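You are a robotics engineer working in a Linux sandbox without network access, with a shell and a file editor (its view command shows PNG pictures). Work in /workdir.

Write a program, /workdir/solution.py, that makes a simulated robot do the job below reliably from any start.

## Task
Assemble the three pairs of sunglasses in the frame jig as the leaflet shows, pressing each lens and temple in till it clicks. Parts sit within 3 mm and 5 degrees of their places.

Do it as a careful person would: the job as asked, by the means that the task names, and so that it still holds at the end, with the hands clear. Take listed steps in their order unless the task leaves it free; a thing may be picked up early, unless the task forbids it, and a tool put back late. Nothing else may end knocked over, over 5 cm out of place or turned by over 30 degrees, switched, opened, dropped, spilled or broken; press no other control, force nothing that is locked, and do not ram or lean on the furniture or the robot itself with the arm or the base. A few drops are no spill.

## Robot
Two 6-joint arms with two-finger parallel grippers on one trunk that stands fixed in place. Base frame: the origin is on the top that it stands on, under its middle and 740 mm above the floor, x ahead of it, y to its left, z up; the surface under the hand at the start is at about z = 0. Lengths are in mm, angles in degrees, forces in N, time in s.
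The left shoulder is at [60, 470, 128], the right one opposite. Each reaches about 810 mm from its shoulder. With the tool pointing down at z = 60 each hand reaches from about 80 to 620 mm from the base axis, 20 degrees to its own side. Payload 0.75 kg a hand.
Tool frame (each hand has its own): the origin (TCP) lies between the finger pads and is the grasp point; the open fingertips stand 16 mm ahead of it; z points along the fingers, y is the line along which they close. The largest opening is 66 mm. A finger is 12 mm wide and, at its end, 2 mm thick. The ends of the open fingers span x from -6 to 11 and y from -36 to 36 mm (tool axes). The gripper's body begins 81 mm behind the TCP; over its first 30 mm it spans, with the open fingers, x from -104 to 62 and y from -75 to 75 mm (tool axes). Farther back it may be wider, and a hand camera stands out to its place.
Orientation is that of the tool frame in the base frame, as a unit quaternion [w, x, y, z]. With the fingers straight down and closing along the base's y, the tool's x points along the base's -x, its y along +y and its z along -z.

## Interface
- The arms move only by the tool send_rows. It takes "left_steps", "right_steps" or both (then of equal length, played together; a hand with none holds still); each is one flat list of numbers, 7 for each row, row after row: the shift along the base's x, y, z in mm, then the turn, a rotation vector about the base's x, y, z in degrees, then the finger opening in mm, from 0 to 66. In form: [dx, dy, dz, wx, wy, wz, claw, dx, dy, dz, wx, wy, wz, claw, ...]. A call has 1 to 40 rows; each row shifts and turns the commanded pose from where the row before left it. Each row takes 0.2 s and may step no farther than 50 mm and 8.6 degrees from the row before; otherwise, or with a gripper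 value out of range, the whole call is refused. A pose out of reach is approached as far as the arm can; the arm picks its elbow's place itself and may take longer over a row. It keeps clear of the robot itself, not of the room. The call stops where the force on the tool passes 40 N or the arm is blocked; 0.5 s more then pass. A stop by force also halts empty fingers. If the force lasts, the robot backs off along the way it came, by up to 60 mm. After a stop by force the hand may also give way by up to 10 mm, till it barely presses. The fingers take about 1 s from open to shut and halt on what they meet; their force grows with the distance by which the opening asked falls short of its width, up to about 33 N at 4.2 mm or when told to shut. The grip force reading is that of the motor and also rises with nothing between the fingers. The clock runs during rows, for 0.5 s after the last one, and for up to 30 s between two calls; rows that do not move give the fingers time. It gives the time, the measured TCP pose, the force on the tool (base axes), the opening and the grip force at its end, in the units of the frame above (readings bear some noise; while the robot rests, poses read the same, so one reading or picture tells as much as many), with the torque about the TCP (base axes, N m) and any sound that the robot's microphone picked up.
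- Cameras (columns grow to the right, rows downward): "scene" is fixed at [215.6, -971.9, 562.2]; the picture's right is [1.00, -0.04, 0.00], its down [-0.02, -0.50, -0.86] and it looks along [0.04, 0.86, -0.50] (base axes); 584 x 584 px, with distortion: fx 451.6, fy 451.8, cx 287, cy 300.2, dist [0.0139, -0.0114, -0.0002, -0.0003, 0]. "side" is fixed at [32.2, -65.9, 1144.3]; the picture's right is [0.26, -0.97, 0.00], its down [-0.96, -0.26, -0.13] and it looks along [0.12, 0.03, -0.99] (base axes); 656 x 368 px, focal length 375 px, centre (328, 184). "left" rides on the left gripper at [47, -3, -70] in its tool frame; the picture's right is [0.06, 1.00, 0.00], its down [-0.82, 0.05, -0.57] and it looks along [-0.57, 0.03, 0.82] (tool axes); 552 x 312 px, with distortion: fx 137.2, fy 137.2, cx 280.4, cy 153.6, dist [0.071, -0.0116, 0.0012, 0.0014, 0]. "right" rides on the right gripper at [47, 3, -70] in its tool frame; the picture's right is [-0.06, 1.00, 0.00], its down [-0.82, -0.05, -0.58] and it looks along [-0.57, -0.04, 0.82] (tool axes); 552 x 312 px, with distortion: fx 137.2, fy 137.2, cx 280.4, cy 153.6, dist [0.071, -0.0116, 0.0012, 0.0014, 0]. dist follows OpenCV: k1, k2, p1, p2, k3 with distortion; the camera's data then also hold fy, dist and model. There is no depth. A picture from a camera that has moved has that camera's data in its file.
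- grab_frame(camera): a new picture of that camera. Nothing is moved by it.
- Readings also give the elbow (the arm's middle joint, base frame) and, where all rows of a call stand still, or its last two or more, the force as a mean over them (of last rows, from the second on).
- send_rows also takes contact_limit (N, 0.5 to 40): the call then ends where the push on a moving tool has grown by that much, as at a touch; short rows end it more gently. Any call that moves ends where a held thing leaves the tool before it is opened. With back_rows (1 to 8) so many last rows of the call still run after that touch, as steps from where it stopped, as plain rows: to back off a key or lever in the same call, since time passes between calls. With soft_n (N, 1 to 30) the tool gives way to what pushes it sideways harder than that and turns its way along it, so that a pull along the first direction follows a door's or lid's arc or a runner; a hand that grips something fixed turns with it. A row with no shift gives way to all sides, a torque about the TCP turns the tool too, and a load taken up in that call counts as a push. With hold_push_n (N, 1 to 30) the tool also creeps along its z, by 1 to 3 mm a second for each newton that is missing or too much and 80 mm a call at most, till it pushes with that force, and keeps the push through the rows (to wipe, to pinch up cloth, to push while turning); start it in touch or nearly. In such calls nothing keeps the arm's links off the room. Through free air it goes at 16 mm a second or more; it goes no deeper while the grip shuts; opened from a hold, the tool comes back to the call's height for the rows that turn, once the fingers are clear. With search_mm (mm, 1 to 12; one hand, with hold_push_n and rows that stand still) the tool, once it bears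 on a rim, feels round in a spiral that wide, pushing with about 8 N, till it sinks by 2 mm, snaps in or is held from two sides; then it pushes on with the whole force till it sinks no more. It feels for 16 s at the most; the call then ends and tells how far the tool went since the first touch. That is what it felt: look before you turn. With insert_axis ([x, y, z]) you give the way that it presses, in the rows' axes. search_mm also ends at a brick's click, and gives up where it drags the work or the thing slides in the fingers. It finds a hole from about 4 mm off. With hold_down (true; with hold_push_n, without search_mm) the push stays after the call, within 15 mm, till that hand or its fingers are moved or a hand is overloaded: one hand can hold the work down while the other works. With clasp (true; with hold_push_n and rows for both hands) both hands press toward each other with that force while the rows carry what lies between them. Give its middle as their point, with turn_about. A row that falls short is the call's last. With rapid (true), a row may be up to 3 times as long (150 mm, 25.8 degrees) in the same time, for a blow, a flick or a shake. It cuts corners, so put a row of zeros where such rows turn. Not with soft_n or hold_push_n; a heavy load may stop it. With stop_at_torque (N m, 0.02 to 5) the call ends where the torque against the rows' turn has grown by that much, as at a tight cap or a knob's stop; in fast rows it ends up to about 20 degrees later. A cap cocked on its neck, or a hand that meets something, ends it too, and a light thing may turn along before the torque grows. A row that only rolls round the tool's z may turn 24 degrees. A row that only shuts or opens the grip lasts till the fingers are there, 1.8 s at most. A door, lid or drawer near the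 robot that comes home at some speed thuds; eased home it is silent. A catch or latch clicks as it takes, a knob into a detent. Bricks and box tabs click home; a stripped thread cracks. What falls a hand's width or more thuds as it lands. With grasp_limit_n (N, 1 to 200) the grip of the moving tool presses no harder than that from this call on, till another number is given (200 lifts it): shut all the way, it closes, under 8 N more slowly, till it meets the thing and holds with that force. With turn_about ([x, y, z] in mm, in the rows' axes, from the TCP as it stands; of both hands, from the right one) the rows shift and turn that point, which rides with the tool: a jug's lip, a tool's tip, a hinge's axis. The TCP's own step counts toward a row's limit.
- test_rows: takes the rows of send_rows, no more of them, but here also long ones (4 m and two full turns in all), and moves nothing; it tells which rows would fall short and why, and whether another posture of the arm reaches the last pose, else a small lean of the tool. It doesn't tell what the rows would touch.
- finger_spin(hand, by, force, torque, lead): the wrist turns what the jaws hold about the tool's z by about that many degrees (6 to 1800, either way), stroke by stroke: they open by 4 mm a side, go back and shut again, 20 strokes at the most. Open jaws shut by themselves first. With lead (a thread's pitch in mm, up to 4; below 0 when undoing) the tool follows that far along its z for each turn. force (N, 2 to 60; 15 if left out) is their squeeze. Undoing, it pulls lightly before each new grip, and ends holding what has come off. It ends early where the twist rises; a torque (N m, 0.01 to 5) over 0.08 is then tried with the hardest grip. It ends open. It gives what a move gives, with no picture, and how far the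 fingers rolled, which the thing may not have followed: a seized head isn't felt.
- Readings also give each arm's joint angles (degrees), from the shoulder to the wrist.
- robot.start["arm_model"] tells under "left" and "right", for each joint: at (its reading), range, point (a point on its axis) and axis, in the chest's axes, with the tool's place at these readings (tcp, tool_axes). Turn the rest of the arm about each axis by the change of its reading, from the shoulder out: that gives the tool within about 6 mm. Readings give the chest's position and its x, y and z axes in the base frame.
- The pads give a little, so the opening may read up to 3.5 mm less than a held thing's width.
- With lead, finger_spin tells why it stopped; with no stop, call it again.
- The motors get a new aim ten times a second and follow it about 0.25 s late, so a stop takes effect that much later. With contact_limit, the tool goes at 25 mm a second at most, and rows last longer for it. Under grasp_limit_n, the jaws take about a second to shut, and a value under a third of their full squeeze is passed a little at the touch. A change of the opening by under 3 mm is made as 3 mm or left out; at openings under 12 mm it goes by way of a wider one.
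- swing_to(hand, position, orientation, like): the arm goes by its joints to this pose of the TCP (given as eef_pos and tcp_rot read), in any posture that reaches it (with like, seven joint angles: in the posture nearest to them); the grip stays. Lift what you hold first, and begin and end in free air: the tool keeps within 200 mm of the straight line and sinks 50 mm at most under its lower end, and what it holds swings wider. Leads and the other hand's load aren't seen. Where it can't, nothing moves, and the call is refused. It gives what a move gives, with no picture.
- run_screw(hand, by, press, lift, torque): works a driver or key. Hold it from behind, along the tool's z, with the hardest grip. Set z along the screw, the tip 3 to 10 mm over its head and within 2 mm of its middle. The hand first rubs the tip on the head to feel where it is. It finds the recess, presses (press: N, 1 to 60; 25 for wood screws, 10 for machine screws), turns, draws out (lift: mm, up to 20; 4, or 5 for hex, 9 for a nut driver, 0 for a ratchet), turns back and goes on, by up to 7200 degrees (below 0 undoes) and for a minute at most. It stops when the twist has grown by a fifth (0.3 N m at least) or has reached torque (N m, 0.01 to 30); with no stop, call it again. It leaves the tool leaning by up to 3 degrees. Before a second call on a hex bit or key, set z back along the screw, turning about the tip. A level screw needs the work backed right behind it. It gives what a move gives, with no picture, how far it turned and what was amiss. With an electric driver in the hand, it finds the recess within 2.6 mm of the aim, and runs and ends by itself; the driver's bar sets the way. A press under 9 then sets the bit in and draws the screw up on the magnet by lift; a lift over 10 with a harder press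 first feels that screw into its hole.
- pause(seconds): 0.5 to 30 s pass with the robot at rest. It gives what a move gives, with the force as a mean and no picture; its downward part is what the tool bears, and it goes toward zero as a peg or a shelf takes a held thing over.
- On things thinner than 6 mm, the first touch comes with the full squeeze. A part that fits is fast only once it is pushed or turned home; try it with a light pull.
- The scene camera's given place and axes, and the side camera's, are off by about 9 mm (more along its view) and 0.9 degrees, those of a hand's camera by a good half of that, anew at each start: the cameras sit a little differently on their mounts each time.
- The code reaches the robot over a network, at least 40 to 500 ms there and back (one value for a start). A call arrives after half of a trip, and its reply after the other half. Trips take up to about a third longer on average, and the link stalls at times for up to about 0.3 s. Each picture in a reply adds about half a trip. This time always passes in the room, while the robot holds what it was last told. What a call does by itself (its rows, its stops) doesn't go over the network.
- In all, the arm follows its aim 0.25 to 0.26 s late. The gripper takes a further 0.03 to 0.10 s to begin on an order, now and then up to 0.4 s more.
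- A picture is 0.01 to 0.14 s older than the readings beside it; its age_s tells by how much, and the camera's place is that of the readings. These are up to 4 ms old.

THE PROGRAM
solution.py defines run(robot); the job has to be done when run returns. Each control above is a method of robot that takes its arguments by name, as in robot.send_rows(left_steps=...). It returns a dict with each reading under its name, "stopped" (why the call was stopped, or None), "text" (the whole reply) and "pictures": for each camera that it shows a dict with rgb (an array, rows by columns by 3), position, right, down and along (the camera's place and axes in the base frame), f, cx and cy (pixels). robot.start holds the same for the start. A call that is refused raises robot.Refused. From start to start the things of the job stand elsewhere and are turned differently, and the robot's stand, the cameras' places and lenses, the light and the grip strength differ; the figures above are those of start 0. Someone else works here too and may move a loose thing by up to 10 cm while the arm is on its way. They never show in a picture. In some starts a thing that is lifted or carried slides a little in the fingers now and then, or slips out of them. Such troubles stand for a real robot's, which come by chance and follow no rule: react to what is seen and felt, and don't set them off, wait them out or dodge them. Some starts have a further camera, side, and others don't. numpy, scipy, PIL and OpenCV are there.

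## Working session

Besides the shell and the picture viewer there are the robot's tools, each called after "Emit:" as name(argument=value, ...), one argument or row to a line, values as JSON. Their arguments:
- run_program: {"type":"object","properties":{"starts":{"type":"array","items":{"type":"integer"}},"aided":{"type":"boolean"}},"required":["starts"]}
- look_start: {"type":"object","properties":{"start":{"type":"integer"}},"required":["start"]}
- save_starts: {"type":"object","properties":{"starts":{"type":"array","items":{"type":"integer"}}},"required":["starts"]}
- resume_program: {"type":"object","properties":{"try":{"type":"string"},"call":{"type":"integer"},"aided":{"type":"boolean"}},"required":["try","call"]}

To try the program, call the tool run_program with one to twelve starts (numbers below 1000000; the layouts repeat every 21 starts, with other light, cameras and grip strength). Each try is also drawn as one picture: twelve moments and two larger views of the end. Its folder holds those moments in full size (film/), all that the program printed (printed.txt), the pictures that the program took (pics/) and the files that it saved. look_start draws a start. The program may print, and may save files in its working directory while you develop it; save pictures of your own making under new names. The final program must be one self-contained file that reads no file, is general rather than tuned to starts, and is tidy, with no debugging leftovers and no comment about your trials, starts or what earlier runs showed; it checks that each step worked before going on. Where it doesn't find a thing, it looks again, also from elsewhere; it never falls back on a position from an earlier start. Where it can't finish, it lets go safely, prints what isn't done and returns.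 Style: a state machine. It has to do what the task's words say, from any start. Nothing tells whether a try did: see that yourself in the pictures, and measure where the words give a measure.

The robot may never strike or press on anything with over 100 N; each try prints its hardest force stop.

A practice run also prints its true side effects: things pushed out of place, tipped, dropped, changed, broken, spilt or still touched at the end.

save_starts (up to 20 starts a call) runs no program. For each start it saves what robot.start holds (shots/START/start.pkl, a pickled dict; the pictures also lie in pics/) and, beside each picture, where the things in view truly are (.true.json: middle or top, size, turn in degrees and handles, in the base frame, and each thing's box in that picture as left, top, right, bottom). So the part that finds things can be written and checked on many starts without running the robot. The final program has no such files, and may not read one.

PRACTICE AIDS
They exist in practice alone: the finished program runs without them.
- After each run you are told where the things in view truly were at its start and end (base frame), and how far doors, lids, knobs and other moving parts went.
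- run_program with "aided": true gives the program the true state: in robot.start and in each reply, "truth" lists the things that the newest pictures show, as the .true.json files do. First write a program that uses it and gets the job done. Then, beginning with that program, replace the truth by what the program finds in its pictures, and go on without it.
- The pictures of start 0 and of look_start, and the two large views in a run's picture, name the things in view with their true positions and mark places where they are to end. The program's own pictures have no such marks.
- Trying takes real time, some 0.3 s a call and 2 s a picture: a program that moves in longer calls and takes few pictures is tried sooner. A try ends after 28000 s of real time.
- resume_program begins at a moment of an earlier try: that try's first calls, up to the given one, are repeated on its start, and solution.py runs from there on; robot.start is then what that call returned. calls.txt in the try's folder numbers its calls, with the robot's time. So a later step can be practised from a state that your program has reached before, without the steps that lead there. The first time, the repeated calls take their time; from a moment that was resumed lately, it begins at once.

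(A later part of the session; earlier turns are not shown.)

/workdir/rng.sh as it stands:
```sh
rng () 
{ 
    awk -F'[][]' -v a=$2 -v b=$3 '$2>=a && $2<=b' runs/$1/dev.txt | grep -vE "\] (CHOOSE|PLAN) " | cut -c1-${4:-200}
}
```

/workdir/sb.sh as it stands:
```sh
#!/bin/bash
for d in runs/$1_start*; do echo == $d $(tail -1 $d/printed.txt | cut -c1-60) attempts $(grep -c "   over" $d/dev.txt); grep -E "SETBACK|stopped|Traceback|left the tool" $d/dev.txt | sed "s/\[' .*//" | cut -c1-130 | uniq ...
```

Emit:
run_program(
  starts=[84,86,88,91,92,93,95,97,98,104],
  aided=true,
)

```text
start 84: the program ran to its end; ended at 2025 s after 1206 calls; force stops 0; side effects: none; picture: runs/052_start84/film.png
truly, at the start (base frame, mm): black sunglass front middle [256.0, 337.0, 16.0], turned 17.0 degrees; brown sunglass front middle [348.0, -28.0, 22.0], turned 28.0 degrees; red sunglass front middle [319.0, 95.0, 24.0], turned -21.0 degrees; green left-hand lens middle [430.0, -143.0, 25.0], turned -90.0 degrees; green right-hand lens middle [430.0, -217.0, 25.0], turned -90.0 degrees; orange left-hand lens middle [278.0, -143.0, 25.0], turned -90.0 degrees; orange right-hand lens middle [278.0, -217.0, 25.0], turned -90.0 degrees; grey left-hand lens middle [354.0, -143.0, 25.0], turned -90.0 degrees; grey right-hand lens middle [354.0, -217.0, 25.0], turned -90.0 degrees; black left-hand plug-in temple middle [110.0, -263.0, 4.0], turned -69.0 degrees; black right-hand plug-in temple middle [515.0, -427.0, 3.0], turned -87.0 degrees; brown left-hand plug-in temple middle [589.0, -312.0, 4.0], turned -61.0 degrees; brown right-hand plug-in temple middle [192.0, -120.0, 3.0], turned -80.0 degrees; red left-hand plug-in temple middle [267.0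, -455.0, 4.0], turned -86.0 degrees; red right-hand plug-in temple middle [486.0, -351.0, 4.0], turned -19.0 degrees; sunglasses leaflet middle [595.0, 40.0, 133.0], turned -89.0 degrees
truly, at the end (base frame, mm): black sunglass front middle [275.0, 20.0, 18.0], turned -90.0 degrees; brown sunglass front middle [355.0, 20.0, 18.0], turned -90.0 degrees; red sunglass front middle [435.0, 20.0, 18.0], turned -90.0 degrees; green left-hand lens middle [274.0, 54.0, 15.0], turned -89.0 degrees; green right-hand lens middle [274.0, -15.0, 15.0], turned -90.0 degrees; orange left-hand lens middle [354.0, 55.0, 15.0], turned -90.0 degrees; orange right-hand lens middle [355.0, -15.0, 15.0], turned -90.0 degrees; grey left-hand lens middle [434.0, 55.0, 15.0], turned -90.0 degrees; grey right-hand lens middle [435.0, -15.0, 15.0], turned -90.0 degrees; black left-hand plug-in temple middle [270.0, 80.0, 92.0], turned -91.0 degrees; black right-hand plug-in temple middle [270.0, -41.0, 92.0], turned -89.0 degrees; brown left-hand plug-in temple middle [350.0, 81.0, 92.0], turned -91.0 degrees; brown right-hand plug-in temple middle [351.0, -40.0, 92.0], turned -90.0 degrees; red left-hand plug-in temple middle [178.0, -127.0, 4.0], turned 163.0 degrees; red right-hand plug-in temple middle [431.0, -41.0, 92.0], turned -89.0 degrees; temple holder middle [375.0, -322.0, 17.0], turned -90.0 degrees
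filled 14 setbacks 2 t 2025.4

start 86: the program ran to its end; ended at 2832 s after 1715 calls; force stops 2, the hardest at 40 N; side effects: none; picture: runs/052_start86/film.png
truly, at the start (base frame, mm): black sunglass front middle [339.0, 246.0, 24.0], turned 82.0 degrees; brown sunglass front middle [469.0, 316.0, 16.0], turned 171.0 degrees; red sunglass front middle [376.0, -41.0, 23.0], turned -165.0 degrees; green left-hand lens middle [430.0, -143.0, 25.0], turned -90.0 degrees; green right-hand lens middle [430.0, -217.0, 25.0], turned -90.0 degrees; orange left-hand lens middle [278.0, -143.0, 25.0], turned -90.0 degrees; orange right-hand lens middle [278.0, -217.0, 25.0], turned -90.0 degrees; grey left-hand lens middle [354.0, -143.0, 25.0], turned -90.0 degrees; grey right-hand lens middle [354.0, -217.0, 25.0], turned -90.0 degrees; black left-hand plug-in temple middle [352.0, -419.0, 3.0], turned 145.0 degrees; black right-hand plug-in temple middle [311.0, -377.0, 3.0], turned -112.0 degrees; brown left-hand plug-in temple middle [515.0, -276.0, 4.0], turned -60.0 degrees; brown right-hand plug-in temple middle [222.0, -85.0, 3.0], turned 177.0 degrees; red left-hand plug-in temple middle [609.0, -347.0, 4.0], turned -68.0 degrees; red right-hand plug-in temple middle [164.0, -319.0, 3.0], turned -150.0 degrees; lens rest middle [355.0, -180.0, 12.0], turned -90.0 degrees
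truly, at the end (base frame, mm): black sunglass front middle [276.0, 19.0, 18.0], turned -90.0 degrees; brown sunglass front middle [358.0, 43.0, 22.0], turned -77.0 degrees; red sunglass front middle [435.0, 20.0, 18.0], turned -90.0 degrees; green left-hand lens middle [275.0, 54.0, 15.0], turned -90.0 degrees; green right-hand lens middle [275.0, -15.0, 15.0], turned -91.0 degrees; orange left-hand lens middle [349.0, 77.0, 21.0], turned -77.0 degrees; orange right-hand lens middle [365.0, 9.0, 17.0], turned -77.0 degrees; grey left-hand lens middle [434.0, 54.0, 15.0], turned -90.0 degrees; grey right-hand lens middle [435.0, -15.0, 15.0], turned -89.0 degrees; black left-hand plug-in temple middle [271.0, 80.0, 92.0], turned -92.0 degrees; black right-hand plug-in temple middle [271.0, -42.0, 92.0], turned -87.0 degrees; brown left-hand plug-in temple middle [336.0, 97.0, 98.0], turned -79.0 degrees; brown right-hand plug-in temple middle [200.0, -151.0, 3.0], turned -8.0 degrees; red left-hand plug-in temple middle [430.0, 80.0, 92.0], turned -92.0 degrees; red right-hand plug-in temple middle [431.0, -40.0, 92.0], turned -90.0 degrees; temple holder middle [375.0, -322.0, 17.0], turned -90.0 degrees
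filled 13 setbacks 10 t 2831.8

start 88: the program ran to its end; ended at 1881 s after 1106 calls; force stops 0; side effects: none; picture: runs/052_start88/film.png
truly, at the start (base frame, mm): black sunglass front middle [331.0, 19.0, 18.0], turned -156.0 degrees; brown sunglass front middle [352.0, 169.0, 23.0], turned 139.0 degrees; red sunglass front middle [112.0, 248.0, 15.0], turned 152.0 degrees; green left-hand lens middle [430.0, -143.0, 25.0], turned -90.0 degrees; green right-hand lens middle [430.0, -217.0, 25.0], turned -90.0 degrees; orange left-hand lens middle [278.0, -143.0, 25.0], turned -90.0 degrees; orange right-hand lens middle [278.0, -217.0, 25.0], turned -90.0 degrees; grey left-hand lens middle [354.0, -143.0, 25.0], turned -90.0 degrees; grey right-hand lens middle [354.0, -217.0, 25.0], turned -90.0 degrees; black left-hand plug-in temple middle [547.0, -368.0, 4.0], turned 100.0 degrees; black right-hand plug-in temple middle [346.0, -448.0, 3.0], turned -85.0 degrees; brown left-hand plug-in temple middle [129.0, -111.0, 4.0], turned -60.0 degrees; brown right-hand plug-in temple middle [209.0, -317.0, 3.0], turned -45.0 degrees; red left-hand plug-in temple middle [111.0, -290.0, 4.0], turned 72.0 degrees; red right-hand plug-in temple middle [192.0, -365.0, 3.0], turned 150.0 degrees; lens rest middle [355.0, -180.0, 12.0], turned -90.0 degrees
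truly, at the end (base frame, mm): black sunglass front middle [275.0, 20.0, 18.0], turned -90.0 degrees; brown sunglass front middle [356.0, 21.0, 18.0], turned -90.0 degrees; red sunglass front middle [436.0, 20.0, 18.0], turned -90.0 degrees; green left-hand lens middle [274.0, 55.0, 15.0], turned -90.0 degrees; green right-hand lens middle [274.0, -15.0, 15.0], turned -90.0 degrees; orange left-hand lens middle [355.0, 55.0, 15.0], turned -90.0 degrees; orange right-hand lens middle [355.0, -14.0, 15.0], turned -90.0 degrees; grey left-hand lens middle [435.0, 55.0, 15.0], turned -90.0 degrees; grey right-hand lens middle [435.0, -14.0, 15.0], turned -90.0 degrees; black left-hand plug-in temple middle [270.0, 80.0, 92.0], turned -91.0 degrees; black right-hand plug-in temple middle [270.0, -40.0, 92.0], turned -91.0 degrees; brown left-hand plug-in temple middle [351.0, 81.0, 92.0], turned -91.0 degrees; brown right-hand plug-in temple middle [351.0, -40.0, 92.0], turned -89.0 degrees; red left-hand plug-in temple middle [431.0, 81.0, 92.0], turned -90.0 degrees; red right-hand plug-in temple middle [431.0, -40.0, 92.0], turned -89.0 degrees; new felt wheel middle [305.0, 540.0, 10.0], turned -90.0 degrees
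filled 15 setbacks 2 t 1880.5

start 91: the program ran to its end; ended at 3181 s after 2022 calls; force stops 0; side effects: none; picture: runs/052_start91/film.png
truly, at the start (base frame, mm): black sunglass front middle [320.0, 26.0, 18.0], turned 41.0 degrees; brown sunglass front middle [430.0, 201.0, 24.0], turned 114.0 degrees; red sunglass front middle [208.0, 217.0, 15.0], turned -30.0 degrees; green left-hand lens middle [419.0, -127.0, 25.0], turned -90.0 degrees; green right-hand lens middle [419.0, -201.0, 25.0], turned -90.0 degrees; orange left-hand lens middle [267.0, -127.0, 25.0], turned -90.0 degrees; orange right-hand lens middle [267.0, -201.0, 25.0], turned -90.0 degrees; grey left-hand lens middle [343.0, -127.0, 25.0], turned -90.0 degrees; grey right-hand lens middle [343.0, -201.0, 25.0], turned -90.0 degrees; black left-hand plug-in temple middle [515.0, -259.0, 4.0], turned 166.0 degrees; black right-hand plug-in temple middle [436.0, -417.0, 3.0], turned 38.0 degrees; brown left-hand plug-in temple middle [195.0, -76.0, 8.0], turned -58.0 degrees; brown right-hand plug-in temple middle [541.0, -322.0, 4.0], turned 177.0 degrees; red left-hand plug-in temple middle [212.0, -417.0, 4.0], turned -175.0 degrees; red right-hand plug-in temple middle [113.0, -227.0, 3.0], turned 2.0 degrees; lens rest middle [344.0, -164.0, 12.0], turned -90.0 degrees
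truly, at the end (base frame, mm): black sunglass front middle [276.0, 21.0, 18.0], turned -90.0 degrees; brown sunglass front middle [355.0, 20.0, 18.0], turned -90.0 degrees; red sunglass front middle [435.0, 20.0, 18.0], turned -90.0 degrees; green left-hand lens middle [275.0, 55.0, 15.0], turned -90.0 degrees; green right-hand lens middle [275.0, -14.0, 15.0], turned -89.0 degrees; orange left-hand lens middle [354.0, 55.0, 15.0], turned -90.0 degrees; orange right-hand lens middle [354.0, -14.0, 15.0], turned -90.0 degrees; grey left-hand lens middle [434.0, 55.0, 15.0], turned -90.0 degrees; grey right-hand lens middle [435.0, -14.0, 15.0], turned -90.0 degrees; black left-hand plug-in temple middle [271.0, 81.0, 92.0], turned -93.0 degrees; black right-hand plug-in temple middle [271.0, -40.0, 92.0], turned -88.0 degrees; brown left-hand plug-in temple middle [350.0, 82.0, 92.0], turned -93.0 degrees; brown right-hand plug-in temple middle [351.0, -39.0, 92.0], turned -91.0 degrees; red left-hand plug-in temple middle [430.0, 81.0, 92.0], turned -92.0 degrees; red right-hand plug-in temple middle [431.0, -39.0, 92.0], turned -91.0 degrees; temple holder middle [375.0, -322.0, 17.0], turned -90.0 degrees
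filled 15 setbacks 7 t 3181.0

start 92: the program ran to its end; ended at 1915 s after 1182 calls; force stops 0; side effects: none; picture: runs/052_start92/film.png
truly, at the start (base frame, mm): black sunglass front middle [202.0, 19.0, 13.0], turned 75.0 degrees; brown sunglass front middle [372.0, 183.0, 12.0], turned 176.0 degrees; red sunglass front middle [397.0, 66.0, 22.0], turned -172.0 degrees; green left-hand lens middle [386.0, -135.0, 25.0], turned -92.0 degrees; green right-hand lens middle [384.0, -209.0, 25.0], turned -92.0 degrees; orange left-hand lens middle [234.0, -131.0, 25.0], turned -92.0 degrees; orange right-hand lens middle [232.0, -204.0, 25.0], turned -92.0 degrees; grey left-hand lens middle [310.0, -133.0, 25.0], turned -92.0 degrees; grey right-hand lens middle [308.0, -207.0, 25.0], turned -92.0 degrees; black left-hand plug-in temple middle [492.0, -336.0, 6.0], turned 115.0 degrees; black right-hand plug-in temple middle [494.0, -269.0, 3.0], turned -15.0 degrees; brown left-hand plug-in temple middle [392.0, -422.0, 4.0], turned -105.0 degrees; brown right-hand plug-in temple middle [366.0, -308.0, 38.0], turned 53.0 degrees; red left-hand plug-in temple middle [199.0, -368.0, 4.0], turned 27.0 degrees; red right-hand plug-in temple middle [456.0, -367.0, 2.0], turned 159.0 degrees; temple holder middle [375.0, -322.0, 17.0], turned -90.0 degrees
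truly, at the end (base frame, mm): black sunglass front middle [275.0, 19.0, 18.0], turned -90.0 degrees; brown sunglass front middle [356.0, 20.0, 18.0], turned -90.0 degrees; red sunglass front middle [435.0, 19.0, 18.0], turned -90.0 degrees; green left-hand lens middle [274.0, 54.0, 15.0], turned -90.0 degrees; green right-hand lens middle [275.0, -15.0, 15.0], turned -90.0 degrees; orange left-hand lens middle [355.0, 55.0, 15.0], turned -91.0 degrees; orange right-hand lens middle [355.0, -15.0, 15.0], turned -90.0 degrees; grey left-hand lens middle [434.0, 54.0, 15.0], turned -90.0 degrees; grey right-hand lens middle [435.0, -15.0, 15.0], turned -90.0 degrees; black left-hand plug-in temple middle [371.0, 117.0, 9.0], turned 138.0 degrees; black right-hand plug-in temple middle [271.0, -41.0, 92.0], turned -89.0 degrees; brown left-hand plug-in temple middle [351.0, 80.0, 92.0], turned -90.0 degrees; brown right-hand plug-in temple middle [351.0, -40.0, 92.0], turned -90.0 degrees; red left-hand plug-in temple middle [430.0, 80.0, 92.0], turned -92.0 degrees; red right-hand plug-in temple middle [431.0, -40.0, 92.0], turned -92.0 degrees; temple holder middle [375.0, -322.0, 17.0], turned -90.0 degrees
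filled 14 setbacks 3 t 1915.2

start 93: the program ran to its end; ended at 1872 s after 958 calls; force stops 0; side effects: none; picture: runs/052_start93/film.png
truly, at the start (base frame, mm): black sunglass front middle [345.0, 27.0, 18.0], turned -28.0 degrees; brown sunglass front middle [415.0, 268.0, 24.0], turned -101.0 degrees; red sunglass front middle [312.0, 332.0, 24.0], turned -168.0 degrees; green left-hand lens middle [430.0, -143.0, 25.0], turned -90.0 degrees; green right-hand lens middle [430.0, -217.0, 25.0], turned -90.0 degrees; orange left-hand lens middle [278.0, -143.0, 25.0], turned -90.0 degrees; orange right-hand lens middle [278.0, -217.0, 25.0], turned -90.0 degrees; grey left-hand lens middle [354.0, -143.0, 25.0], turned -90.0 degrees; grey right-hand lens middle [354.0, -217.0, 25.0], turned -90.0 degrees; black left-hand plug-in temple middle [568.0, -283.0, 4.0], turned -167.0 degrees; black right-hand plug-in temple middle [512.0, -176.0, 3.0], turned 151.0 degrees; brown left-hand plug-in temple middle [481.0, -72.0, 4.0], turned 144.0 degrees; brown right-hand plug-in temple middle [166.0, -153.0, 3.0], turned 28.0 degrees; red left-hand plug-in temple middle [257.0, -421.0, 4.0], turned -152.0 degrees; red right-hand plug-in temple middle [192.0, -295.0, 3.0], turned 82.0 degrees; lens rest middle [355.0, -180.0, 12.0], turned -90.0 degrees
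truly, at the end (base frame, mm): black sunglass front middle [275.0, 20.0, 18.0], turned -90.0 degrees; brown sunglass front middle [355.0, 20.0, 18.0], turned -90.0 degrees; red sunglass front middle [435.0, 20.0, 18.0], turned -90.0 degrees; green left-hand lens middle [274.0, 55.0, 15.0], turned -90.0 degrees; green right-hand lens middle [274.0, -15.0, 15.0], turned -90.0 degrees; orange left-hand lens middle [354.0, 55.0, 15.0], turned -90.0 degrees; orange right-hand lens middle [354.0, -15.0, 15.0], turned -89.0 degrees; grey left-hand lens middle [434.0, 55.0, 15.0], turned -90.0 degrees; grey right-hand lens middle [435.0, -15.0, 15.0], turned -90.0 degrees; black left-hand plug-in temple middle [270.0, 80.0, 92.0], turned -90.0 degrees; black right-hand plug-in temple middle [270.0, -40.0, 92.0], turned -90.0 degrees; brown left-hand plug-in temple middle [350.0, 80.0, 92.0], turned -91.0 degrees; brown right-hand plug-in temple middle [351.0, -41.0, 92.0], turned -88.0 degrees; red left-hand plug-in temple middle [430.0, 80.0, 92.0], turned -88.0 degrees; red right-hand plug-in temple middle [431.0, -40.0, 92.0], turned -90.0 degrees; temple holder middle [375.0, -322.0, 17.0], turned -90.0 degrees
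filled 15 setbacks 3 t 1871.5

start 95: the program ran to its end; ended at 2531 s after 1287 calls; force stops 0; side effects: none; picture: runs/052_start95/film.png
truly, at the start (base frame, mm): black sunglass front middle [134.0, 172.0, 6.0], turned -56.0 degrees; brown sunglass front middle [363.0, 169.0, 18.0], turned -159.0 degrees; red sunglass front middle [358.0, 62.0, 18.0], turned 170.0 degrees; green left-hand lens middle [430.0, -143.0, 25.0], turned -90.0 degrees; green right-hand lens middle [430.0, -217.0, 25.0], turned -90.0 degrees; orange left-hand lens middle [278.0, -143.0, 25.0], turned -90.0 degrees; orange right-hand lens middle [278.0, -217.0, 25.0], turned -90.0 degrees; grey left-hand lens middle [354.0, -143.0, 25.0], turned -90.0 degrees; grey right-hand lens middle [354.0, -217.0, 25.0], turned -90.0 degrees; black left-hand plug-in temple middle [426.0, -393.0, 4.0], turned -100.0 degrees; black right-hand plug-in temple middle [514.0, -407.0, 4.0], turned -129.0 degrees; brown left-hand plug-in temple middle [141.0, -112.0, 4.0], turned -28.0 degrees; brown right-hand plug-in temple middle [142.0, -268.0, 3.0], turned -58.0 degrees; red left-hand plug-in temple middle [326.0, -456.0, 4.0], turned 79.0 degrees; red right-hand plug-in temple middle [486.0, -301.0, 7.0], turned -2.0 degrees; cotton mop middle [415.0, 490.0, 9.0], turned -90.0 degrees
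truly, at the end (base frame, mm): black sunglass front middle [275.0, 19.0, 18.0], turned -90.0 degrees; brown sunglass front middle [355.0, 20.0, 18.0], turned -90.0 degrees; red sunglass front middle [435.0, 20.0, 18.0], turned -90.0 degrees; green left-hand lens middle [274.0, 54.0, 15.0], turned -90.0 degrees; green right-hand lens middle [274.0, -15.0, 15.0], turned -89.0 degrees; orange left-hand lens middle [354.0, 55.0, 15.0], turned -90.0 degrees; orange right-hand lens middle [354.0, -14.0, 15.0], turned -89.0 degrees; grey left-hand lens middle [434.0, 54.0, 15.0], turned -90.0 degrees; grey right-hand lens middle [434.0, -15.0, 15.0], turned -89.0 degrees; black left-hand plug-in temple middle [178.0, -125.0, 4.0], turned 162.0 degrees; black right-hand plug-in temple middle [270.0, -41.0, 92.0], turned -89.0 degrees; brown left-hand plug-in temple middle [350.0, 80.0, 92.0], turned -90.0 degrees; brown right-hand plug-in temple middle [350.0, -40.0, 92.0], turned -90.0 degrees; red left-hand plug-in temple middle [430.0, 81.0, 92.0], turned -93.0 degrees; red right-hand plug-in temple middle [430.0, -41.0, 92.0], turned -90.0 degrees; temple holder middle [375.0, -322.0, 17.0], turned -90.0 degrees
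filled 14 setbacks 3 t 2531.2

start 97: the program ran to its end; ended at 2126 s after 1138 calls; force stops 0; side effects: none; picture: runs/052_start97/film.png
truly, at the start (base frame, mm): black sunglass front middle [475.0, 343.0, 17.0], turned 21.0 degrees; brown sunglass front middle [350.0, 21.0, 18.0], turned 17.0 degrees; red sunglass front middle [261.0, 323.0, 23.0], turned -65.0 degrees; green left-hand lens middle [411.0, -132.0, 25.0], turned -90.0 degrees; green right-hand lens middle [411.0, -206.0, 25.0], turned -90.0 degrees; orange left-hand lens middle [259.0, -132.0, 25.0], turned -90.0 degrees; orange right-hand lens middle [259.0, -205.0, 25.0], turned -90.0 degrees; grey left-hand lens middle [335.0, -132.0, 25.0], turned -90.0 degrees; grey right-hand lens middle [335.0, -206.0, 25.0], turned -90.0 degrees; black left-hand plug-in temple middle [494.0, 22.0, 11.0], turned 15.0 degrees; black right-hand plug-in temple middle [536.0, -304.0, 3.0], turned -149.0 degrees; brown left-hand plug-in temple middle [536.0, -380.0, 6.0], turned 42.0 degrees; brown right-hand plug-in temple middle [517.0, -145.0, 3.0], turned 151.0 degrees; red left-hand plug-in temple middle [372.0, -409.0, 4.0], turned 32.0 degrees; red right-hand plug-in temple middle [309.0, -412.0, 3.0], turned 42.0 degrees; lens rest middle [336.0, -169.0, 12.0], turned -90.0 degrees
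truly, at the end (base frame, mm): black sunglass front middle [276.0, 20.0, 18.0], turned -90.0 degrees; brown sunglass front middle [355.0, 19.0, 18.0], turned -90.0 degrees; red sunglass front middle [435.0, 19.0, 18.0], turned -90.0 degrees; green left-hand lens middle [275.0, 55.0, 15.0], turned -90.0 degrees; green right-hand lens middle [275.0, -15.0, 15.0], turned -90.0 degrees; orange left-hand lens middle [354.0, 54.0, 15.0], turned -90.0 degrees; orange right-hand lens middle [355.0, -15.0, 15.0], turned -89.0 degrees; grey left-hand lens middle [434.0, 54.0, 15.0], turned -90.0 degrees; grey right-hand lens middle [434.0, -15.0, 15.0], turned -90.0 degrees; black left-hand plug-in temple middle [271.0, 80.0, 92.0], turned -91.0 degrees; black right-hand plug-in temple middle [271.0, -41.0, 92.0], turned -89.0 degrees; brown left-hand plug-in temple middle [350.0, 80.0, 92.0], turned -90.0 degrees; brown right-hand plug-in temple middle [351.0, -42.0, 92.0], turned -87.0 degrees; red left-hand plug-in temple middle [178.0, -127.0, 4.0], turned 162.0 degrees; red right-hand plug-in temple middle [430.0, -41.0, 92.0], turned -89.0 degrees; temple holder middle [326.0, -325.0, 17.0], turned -99.0 degrees
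filled 14 setbacks 3 t 2126.0

start 98: the program ran to its end; ended at 1834 s after 1037 calls; force stops 0; side effects: none; picture: runs/052_start98/film.png
truly, at the start (base frame, mm): black sunglass front middle [204.0, 132.0, 6.0], turned 92.0 degrees; brown sunglass front middle [384.0, 298.0, 24.0], turned -97.0 degrees; red sunglass front middle [340.0, 86.0, 23.0], turned -141.0 degrees; green left-hand lens middle [441.0, -142.0, 25.0], turned -91.0 degrees; green right-hand lens middle [440.0, -215.0, 25.0], turned -91.0 degrees; orange left-hand lens middle [289.0, -140.0, 25.0], turned -91.0 degrees; orange right-hand lens middle [288.0, -213.0, 25.0], turned -91.0 degrees; grey left-hand lens middle [365.0, -141.0, 25.0], turned -91.0 degrees; grey right-hand lens middle [364.0, -214.0, 25.0], turned -91.0 degrees; black left-hand plug-in temple middle [523.0, -372.0, 4.0], turned 98.0 degrees; black right-hand plug-in temple middle [233.0, -359.0, 3.0], turned -19.0 degrees; brown left-hand plug-in temple middle [161.0, -258.0, 4.0], turned 82.0 degrees; brown right-hand plug-in temple middle [149.0, -110.0, 3.0], turned 64.0 degrees; red left-hand plug-in temple middle [511.0, -216.0, 6.0], turned 42.0 degrees; red right-hand plug-in temple middle [335.0, -393.0, 3.0], turned 77.0 degrees; lens rest middle [365.0, -177.0, 12.0], turned -91.0 degrees
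truly, at the end (base frame, mm): black sunglass front middle [275.0, 19.0, 18.0], turned -90.0 degrees; brown sunglass front middle [356.0, 20.0, 18.0], turned -90.0 degrees; red sunglass front middle [435.0, 19.0, 18.0], turned -90.0 degrees; green left-hand lens middle [274.0, 54.0, 15.0], turned -90.0 degrees; green right-hand lens middle [275.0, -15.0, 15.0], turned -90.0 degrees; orange left-hand lens middle [355.0, 54.0, 15.0], turned -90.0 degrees; orange right-hand lens middle [355.0, -15.0, 15.0], turned -89.0 degrees; grey left-hand lens middle [434.0, 54.0, 15.0], turned -90.0 degrees; grey right-hand lens middle [434.0, -15.0, 15.0], turned -91.0 degrees; black left-hand plug-in temple middle [270.0, 80.0, 92.0], turned -91.0 degrees; black right-hand plug-in temple middle [271.0, -41.0, 92.0], turned -89.0 degrees; brown left-hand plug-in temple middle [351.0, 80.0, 92.0], turned -93.0 degrees; brown right-hand plug-in temple middle [351.0, -40.0, 92.0], turned -91.0 degrees; red left-hand plug-in temple middle [430.0, 80.0, 92.0], turned -91.0 degrees; red right-hand plug-in temple middle [430.0, -41.0, 92.0], turned -89.0 degrees; temple holder middle [375.0, -322.0, 17.0], turned -90.0 degrees
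filled 15 setbacks 3 t 1834.2

start 104: the program ran to its end; ended at 1997 s after 1142 calls; force stops 0; side effects: none; picture: runs/052_start104/film.png
truly, at the start (base frame, mm): black sunglass front middle [189.0, 75.0, 13.0], turned 143.0 degrees; brown sunglass front middle [422.0, 171.0, 11.0], turned -8.0 degrees; red sunglass front middle [460.0, 357.0, 12.0], turned 151.0 degrees; green left-hand lens middle [420.0, -150.0, 25.0], turned -93.0 degrees; green right-hand lens middle [417.0, -223.0, 25.0], turned -93.0 degrees; orange left-hand lens middle [268.0, -142.0, 25.0], turned -93.0 degrees; orange right-hand lens middle [265.0, -216.0, 25.0], turned -93.0 degrees; grey left-hand lens middle [344.0, -146.0, 25.0], turned -93.0 degrees; grey right-hand lens middle [341.0, -219.0, 25.0], turned -93.0 degrees; black left-hand plug-in temple middle [436.0, -405.0, 4.0], turned 68.0 degrees; black right-hand plug-in temple middle [247.0, -297.0, 8.0], turned 134.0 degrees; brown left-hand plug-in temple middle [484.0, -70.0, 4.0], turned 144.0 degrees; brown right-hand plug-in temple middle [553.0, -285.0, 3.0], turned 156.0 degrees; red left-hand plug-in temple middle [271.0, -334.0, 4.0], turned -31.0 degrees; red right-hand plug-in temple middle [198.0, -208.0, 3.0], turned -44.0 degrees; lens rest middle [343.0, -183.0, 12.0], turned -93.0 degrees
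truly, at the end (base frame, mm): black sunglass front middle [276.0, 19.0, 18.0], turned -90.0 degrees; brown sunglass front middle [356.0, 19.0, 18.0], turned -90.0 degrees; red sunglass front middle [435.0, 20.0, 18.0], turned -90.0 degrees; green left-hand lens middle [275.0, 54.0, 15.0], turned -90.0 degrees; green right-hand lens middle [275.0, -15.0, 15.0], turned -90.0 degrees; orange left-hand lens middle [355.0, 54.0, 15.0], turned -90.0 degrees; orange right-hand lens middle [355.0, -15.0, 15.0], turned -90.0 degrees; grey left-hand lens middle [434.0, 55.0, 15.0], turned -90.0 degrees; grey right-hand lens middle [435.0, -14.0, 15.0], turned -90.0 degrees; black left-hand plug-in temple middle [445.0, 26.0, 12.0], turned 107.0 degrees; black right-hand plug-in temple middle [271.0, -41.0, 92.0], turned -89.0 degrees; brown left-hand plug-in temple middle [351.0, 80.0, 92.0], turned -91.0 degrees; brown right-hand plug-in temple middle [351.0, -41.0, 92.0], turned -90.0 degrees; red left-hand plug-in temple middle [430.0, 81.0, 92.0], turned -91.0 degrees; red right-hand plug-in temple middle [431.0, -40.0, 92.0], turned -89.0 degrees; temple holder middle [376.0, -323.0, 17.0], turned -90.0 degrees
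filled 14 setbacks 5 t 1997.3
```

```bash
cd /workdir; ./sb.sh 052; grep -E "   for |inspect|instead|known|in hand|shut|taken|place|INJECT" runs/052_start84/dev.txt | awk -F'[][]' '$2>560' | cut -c1-130 | head -60
```

```text
== runs/052_start104 filled 14 setbacks 5 t 1997.3 attempts 12
1 [719] SETBACK injected drop 
2 [759] SETBACK the fingers did not get hold of a temple 
1 [877] SETBACK injected drop 
1 [1046] SETBACK the black pair's left temple cannot be gripped 
== runs/052_start84 filled 14 setbacks 2 t 2025.4 attempts 10
2 [646] SETBACK injected drop 
== runs/052_start86 filled 13 setbacks 10 t 2831.8 attempts 18
1 [333]    >> t=577.6 stopped in row 2 (right hand): the force on the tool passed its limit at 40 N (the readings are from after the
2 [743] SETBACK injected drop 
1 [1095] SETBACK the temple did not click 
1 [1128] SETBACK the brown pair's right temple cannot be gripped 
1 [1265]    >> t=2023.0 stopped in row 6 (right hand): the held thing left the tool; the commanded pose is now the measured one
1 [1265] SETBACK the right arm was stopped on its way 
1 [1297] SETBACK the front is not seen in its seat 
1 [1336]    >> t=2163.1 stopped in row 1 (left hand): the force on the tool passed its limit at 40 N (the readings are from after th
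2 [1339] SETBACK the fingers did not get hold of a front 
1 [1482] SETBACK the right arm cannot be steered finely enough 
1 [1517] SETBACK the fingers did not get hold of a front 
1 [1715] Setbacks on the way: injected drop; injected drop; the temple did not click; the brown pair's right temple cannot be grippe
== runs/052_start88 filled 15 setbacks 2 t 1880.5 attempts 20
2 [619] SETBACK injected drop 
== runs/052_start91 filled 15 setbacks 7 t 3181.0 attempts 34
1 [205] SETBACK injected drop 
1 [371] SETBACK the right arm cannot be steered finely enough 
2 [763] SETBACK injected drop 
2 [1398] SETBACK the temple did not click 
1 [1669] SETBACK the fingers did not get hold of a temple 
== runs/052_start92 filled 14 setbacks 3 t 1915.2 attempts 11
1 [497] SETBACK the right arm cannot be steered finely enough 
2 [786] SETBACK injected drop 
== runs/052_start93 filled 15 setbacks 3 t 1871.5 attempts 8
3 [178] SETBACK injected drop 
== runs/052_start95 filled 14 setbacks 3 t 2531.2 attempts 14
3 [241] SETBACK injected drop 
== runs/052_start97 filled 14 setbacks 3 t 2126.0 attempts 6
1 [211] SETBACK injected drop 
1 [615] SETBACK the fingers did not get hold of a temple 
1 [734] SETBACK injected drop 
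== runs/052_start98 filled 15 setbacks 3 t 1834.2 attempts 11
1 [603] SETBACK the front is not seen in its seat 
2 [670] SETBACK injected drop 
[579]    for the red pair's right temple : turn over red temple -1 [ 142.25 -375.58    3.42] right cost 0.4 open 22.16 [-0.   14.4
[584]    shut 6.6
[586]    in hand 586 0.96 0.97 107 6.6 [-0.3   0.09 -2.33  0.55  1.63  0.3 ]
[588]    in hand 588 0.94 0.94 105 6.6 [ 0.26  0.11 -2.86 -0.07  2.52  0.19]
[593]    taken 4.9 [ 0.9   0.39 -0.79  0.22  0.02 -0.06]
[597]    place [-215.   -135.62    8.32] 60.0
[599]    in hand 599 0.99 0.96 89 4.9 [-2.97  1.31  0.17  0.64 -2.34  0.55]
[614]    inspect red temple -1 [608, 610, 612, 614] 1.0 [-182.92  -69.62    3.12] moved 3.76
[614]    known 1.74 -0.2 -1
[614]    for the red pair's left temple : set aside red temple 1 [ -88.85 -463.43    2.54] right cost 4.35 open 22.63 [ -0.   -15.
[619]    shut 7.0
[621]    in hand 621 0.95 0.92 57 7.0 [-1.93 -0.15  0.33  0.35 -0.66 -0.08]
[621]    place [-195.   -335.62    4.23] 60.0
[623]    in hand 623 0.96 0.91 60 7.0 [ 0.58 -0.05  1.85  0.39 -0.93  0.03]
[636]    inspect red temple 1 [630, 632, 634, 636] 0.97 [-164.19 -273.15    2.48] moved 4.16
[636]    known 1.66 0.25 -1
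[636]    for the red pair's left temple : assemble red temple 1 [-164.19 -273.15    2.48] right cost 0.8 open 21.85 [ -0.   -13.86
[641]    shut 6.6
[643]    in hand 643 0.97 0.98 84 6.6 [-0.08 -0.66 -2.19 -0.11  2.59 -1.  ]
[644] INJECT drop red temple 1 [ 93.46  70.   116.88]
[682]    inspect None temple -1 [676, 678, 680, 682] 0.67 [109.39 123.07   9.46] moved 2.75
[682]    known 1.68 0.09 -1
[682]    for the brown pair's left temple : assemble brown temple 1 [ 227.63 -319.94    3.58] right cost 0.4 open 22.16 [ -0.   -1
[689]    shut 6.3
[691]    in hand 691 0.96 0.92 86 6.3 [ 1.27 -0.3  -1.27 -0.79  1.35 -0.48]
[694]    in hand 694 0.82 0.79 89 6.3 [ 0.44  0.09  1.28 -0.44 -1.26 -0.07]
[710]    in hand 710 0.84 0.84 90 6.3 [ 0.49 -0.05  0.5   0.48 -1.08  0.07]
[733]    for the black pair's left temple : assemble black temple 1 [-250.19 -274.6     1.38] right cost 0.89 open 22.16 [ -0.   -
[740]    shut 6.3
[742]    in hand 742 0.89 0.89 84 6.3 [-0.19  0.   -1.88 -0.63  1.51 -0.26]
[744]    in hand 744 0.8 0.78 88 6.3 [ 0.76 -0.02 -1.    0.42  0.8   0.45]
[767]    for the red pair's right temple : assemble red temple -1 [-182.92  -69.62    3.12] right cost 0.0 open 22.16 [ -0.   -13.
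[774]    shut 6.6
[776]    in hand 776 0.96 0.96 90 6.6 [-0.52 -0.12  0.97 -0.04 -3.31  0.02]
[778]    in hand 778 1.0 0.97 65 6.6 [-0.71  0.18  2.65  1.01 -1.62  1.06]
[797]    in hand 797 0.99 0.97 67 6.6 [-1.6  -0.25  1.47  0.48 -1.5   0.07]
[812]    in hand 812 0.99 0.99 65 6.6 [-1.94 -0.38  2.13  0.64 -2.23 -0.12]
[837]    for the brown pair's right temple : assemble brown temple -1 [-161.18 -153.06    3.13] right cost 0.0 open 22.16 [ -0.   
[844]    shut 6.6
[846]    in hand 846 0.98 0.89 89 6.6 [ 1.54 -0.09  1.03  0.53 -2.27  0.34]
[847] INJECT drop brown temple -1 [-22.35 -64.9   50.18]
[859]    inspect brown temple -1 [853, 855, 857, 859] 0.02 [-28.6  -44.11  21.28] moved 18.11
[859]    instead 0.47 [-44.41  17.35  14.57]
[863]    inspect brown temple -1 [861, 863] 0.64 [-45.14  20.22  15.36] moved 3.08
[863]    known 0.97 -0.04 1
[863]    for the brown pair's right temple : set aside brown temple -1 [-45.14  20.22  15.36] right cost 1.6 open 21.26 [-0.   17.
[868]    shut 5.9
[870]    in hand 870 0.81 0.62 62 5.9 [-1.14 -0.39  4.12 -1.15 -0.3   0.7 ]
[870]    place [-145.   -210.62    3.01] 120.0
[872]    in hand 872 0.92 0.91 59 5.9 [ 0.02 -0.17  1.37  0.   -0.16 -0.31]
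[885]    inspect brown temple -1 [879, 881, 883, 885] 1.02 [-174.2  -152.33    2.5 ] moved 6.98
[885]    known 1.02 -0.24 1
[885]    for the brown pair's right temple : turn over brown temple -1 [-174.2  -152.33    2.5 ] left cost 0.0 open 22.16 [-0.   1
[892]    shut 6.3
[894]    in hand 894 0.98 0.99 92 6.3 [-0.26 -0.18 -2.38  0.79  1.56 -0.05]
[897]    in hand 897 0.97 0.97 82 6.3 [ 0.15  0.09 -0.74 -0.13  0.53  0.18]
[902]    taken 5.2 [-2.11  1.51 -0.34  0.03 -0.25  0.29]
[906]    place [-160.   -220.     10.72] 90.0
[908]    in hand 908 0.99 0.97 91 5.2 [-2.71  2.65  7.22  0.17 -5.01  1.73]
[921]    inspect brown temple -1 [915, 917, 919, 921] 1.05 [-167.22 -149.91    2.85] moved 6.5
```

```bash
cd /workdir && ov(){ grep -E "   for |inspect|instead|known|spotted|INJECT|SEARCH|SETBACK|DONE" runs/$1/dev.txt | awk -F'[][]' -v a=$2 -v b=$3 '$2>=a && $2<=b' | sed 's/ cost.*//; s/ \[[0-9, ]*\] / /; s/  */ /g' | cut -c1-120; }; declare -f ov >> rng.sh; ov 052_start84 644 690; echo ...; ov 052_start84 960 1100 | head -24
```

```text
[644] INJECT drop red temple 1 [ 93.46 70. 116.88]
[646] SETBACK injected drop [' File "solution.py", line 1169, in go', ' arm.travel(self.route(arm, arm.reach(goal) if go
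[648] SEARCH t 1055.8 cpu 73.52
[674] spotted temple [(0.67, 110.0, 126.0, 9.0), (0.36, 129.0, 72.0, 18.0)]
[682] inspect None temple -1 0.67 [109.39 123.07 9.46] moved 2.75
[682] known 1.68 0.09 -1
[682] for the brown pair's left temple : assemble brown temple 1 [ 227.63 -319.94 3.58] right
...
[965] DONE the brown pair's right temple
[965] for the black pair's right temple : assemble black temple -1 [ 162.21 -458.18 4.25] right
[1016] DONE the black pair's right temple
[1016] for the red pair's left temple : set aside red temple 1 [109.39 123.07 9.46] left
[1050] inspect red temple 1 1.02 [-194.81 -147.68 2.23] moved 2.81
[1050] known 1.58 0.18 -1
[1050] for the red pair's left temple : set aside red temple 1 [-194.81 -147.68 2.23] right
[1072] inspect red temple 1 1.01 [-165.13 -149.55 2.76] moved 5.54
[1072] known 1.7 0.34 -1
[1072] for the red pair's left temple : set aside red temple 1 [-165.13 -149.55 2.76] right
[1094] inspect red temple 1 1.0 [-165.16 -150.19 2.75] moved 3.6
[1094] known 1.66 0.48 -1
[1094] for the red pair's left temple : set aside red temple 1 [-165.16 -150.19 2.75] right
```

```bash
cd /workdir && ls && wc -l src/* && cat hook.py | head -30 && cat mk.py
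```

```text
G.pkl
__pycache__
al_005_start20.pkl
al_005_start5.pkl
ba.py
cal.pkl
dev.py
dry.py
e10.py
e11.py
e12.py
e13.py
e14.py
e15.py
e16.py
ed.py
fing.pkl
fing1.py
fing2.py
fing3.py
fing4.py
fing80.pkl
fingx.pkl
front.pkl
geo.py
harness.py
hook.py
hook_inj.py
inj.py
jig3.py
jigmap.pkl
jigmap.py
jigmap2.py
kin1.py
lens.pkl
lib.py
m_front.py
m_lens.py
m_temple.py
m_temple2.py
mk.py
p1.py
p10.py
p2.py
p3.py
p4.py
p5.py
p6.py
p7.py
p8.py
p9.py
p_common.py
p_exp.py
p_ins.py
p_plain.py
p_run.py
pics
plug.py
rng.sh
runs
sb.sh
shots
solution.py
src
src_v10
src_v11
src_v12
src_v5
src_v6
src_v7
src_v8
src_v9
start0
t1.py
t10.py
t11.py
t12.py
t13.py
t14.py
t15.py
t16.py
t17.py
t18.py
t19.py
t2.py
t20.py
t21.py
t22.py
t23.py
t24.py
t25.py
t26.py
t27.py
t28.py
t29.py
t3.py
t30.py
t31.py
t32.py
t33.py
t34.py
t35.py
t36.py
t37.py
t38.py
t39.py
t4.py
t40.py
t41.py
t42.py
t43.py
t44.py
t45.py
t46.py
t47.py
t48.py
t49.py
t5.py
t50.py
t51.py
t52.py
t53.py
t54.py
t55.py
t56.py
t57.py
t6.py
t60.py
t61.py
t62.py
t63.py
t64.py
t65.py
t66.py
t67.py
t68.py
t69.py
t7.py
t70.py
t71.py
t72.py
t73.py
t74.py
t75.py
t8.py
t9.py
temple.pkl
temple2.pkl
util.py
v
views.pkl
   139 src/a_geometry.py
   151 src/b_models.py
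   298 src/c_vision.py
   308 src/d_arm.py
    91 src/e_calibration.py
   186 src/f_room.py
   221 src/g_finding.py
    98 src/h_handling.py
   226 src/i_planning.py
   531 src/j_job.py
  2249 total
globals()['PLAN']={k:[('temple',1+k%3),('temple',4+(k//3)%3)]+([('front',1+k%3)] if k%2 else []) for k in range(84,105)}
globals()['MOST_SETBACKS']=16
def _inject(job=job):
    k=int(os.getcwd().split('start')[-1]); plan=PLAN.get(k)
    if not plan: return
    plain=Arm.travel; seen={}; rnd=np.random.default_rng(k)
    def travel(self,waypoints):
        p=self.load
        if p is not None and job.move is not None and job.move.purpose=='assemble':
            lst=seen.setdefault(p.kind,[])
            if p not in lst:
                lst.append(p)
                if (p.kind,len(lst)) in plan:
                    path=[self.q,*waypoints]; u=rnd.uniform(0.15,1)*(len(path)-1); i=int(u)
                    plain(self,list(waypoints[:i])+[path[i]+(path[i+1]-path[i])*(u-i)])
                    print('INJECT drop',self.load,(self.pose@inverse(self.grip))[:3,3])
                    self.set_claw(self.opening+10,3); self.set_claw(0,4); raise Setback('injected drop')
        plain(self,waypoints)
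    Arm.travel=travel
_inject()
"""mk.py: dev build of solution.py; 'final' = sources only, dev lines stripped"""
import sys,glob,re
src='\n\n'.join(open(f).read() for f in sorted(glob.glob('/workdir/src/*.py')))
if sys.argv[1:]==['final']:
    src=''.join(l for l in src.splitlines(True) if not l.rstrip().endswith('# dev')); src=re.sub(r'\n{4,}','\n\n\n',src)
else:
    for f in ['harness.py','p_plain.py']+(sys.argv[1:] or ['p_run.py']): src+='\n\n'+open('/workdir/'+f).read()
compile(src,'solution.py','exec'); open('/workdir/solution.py','w').write(src)
```

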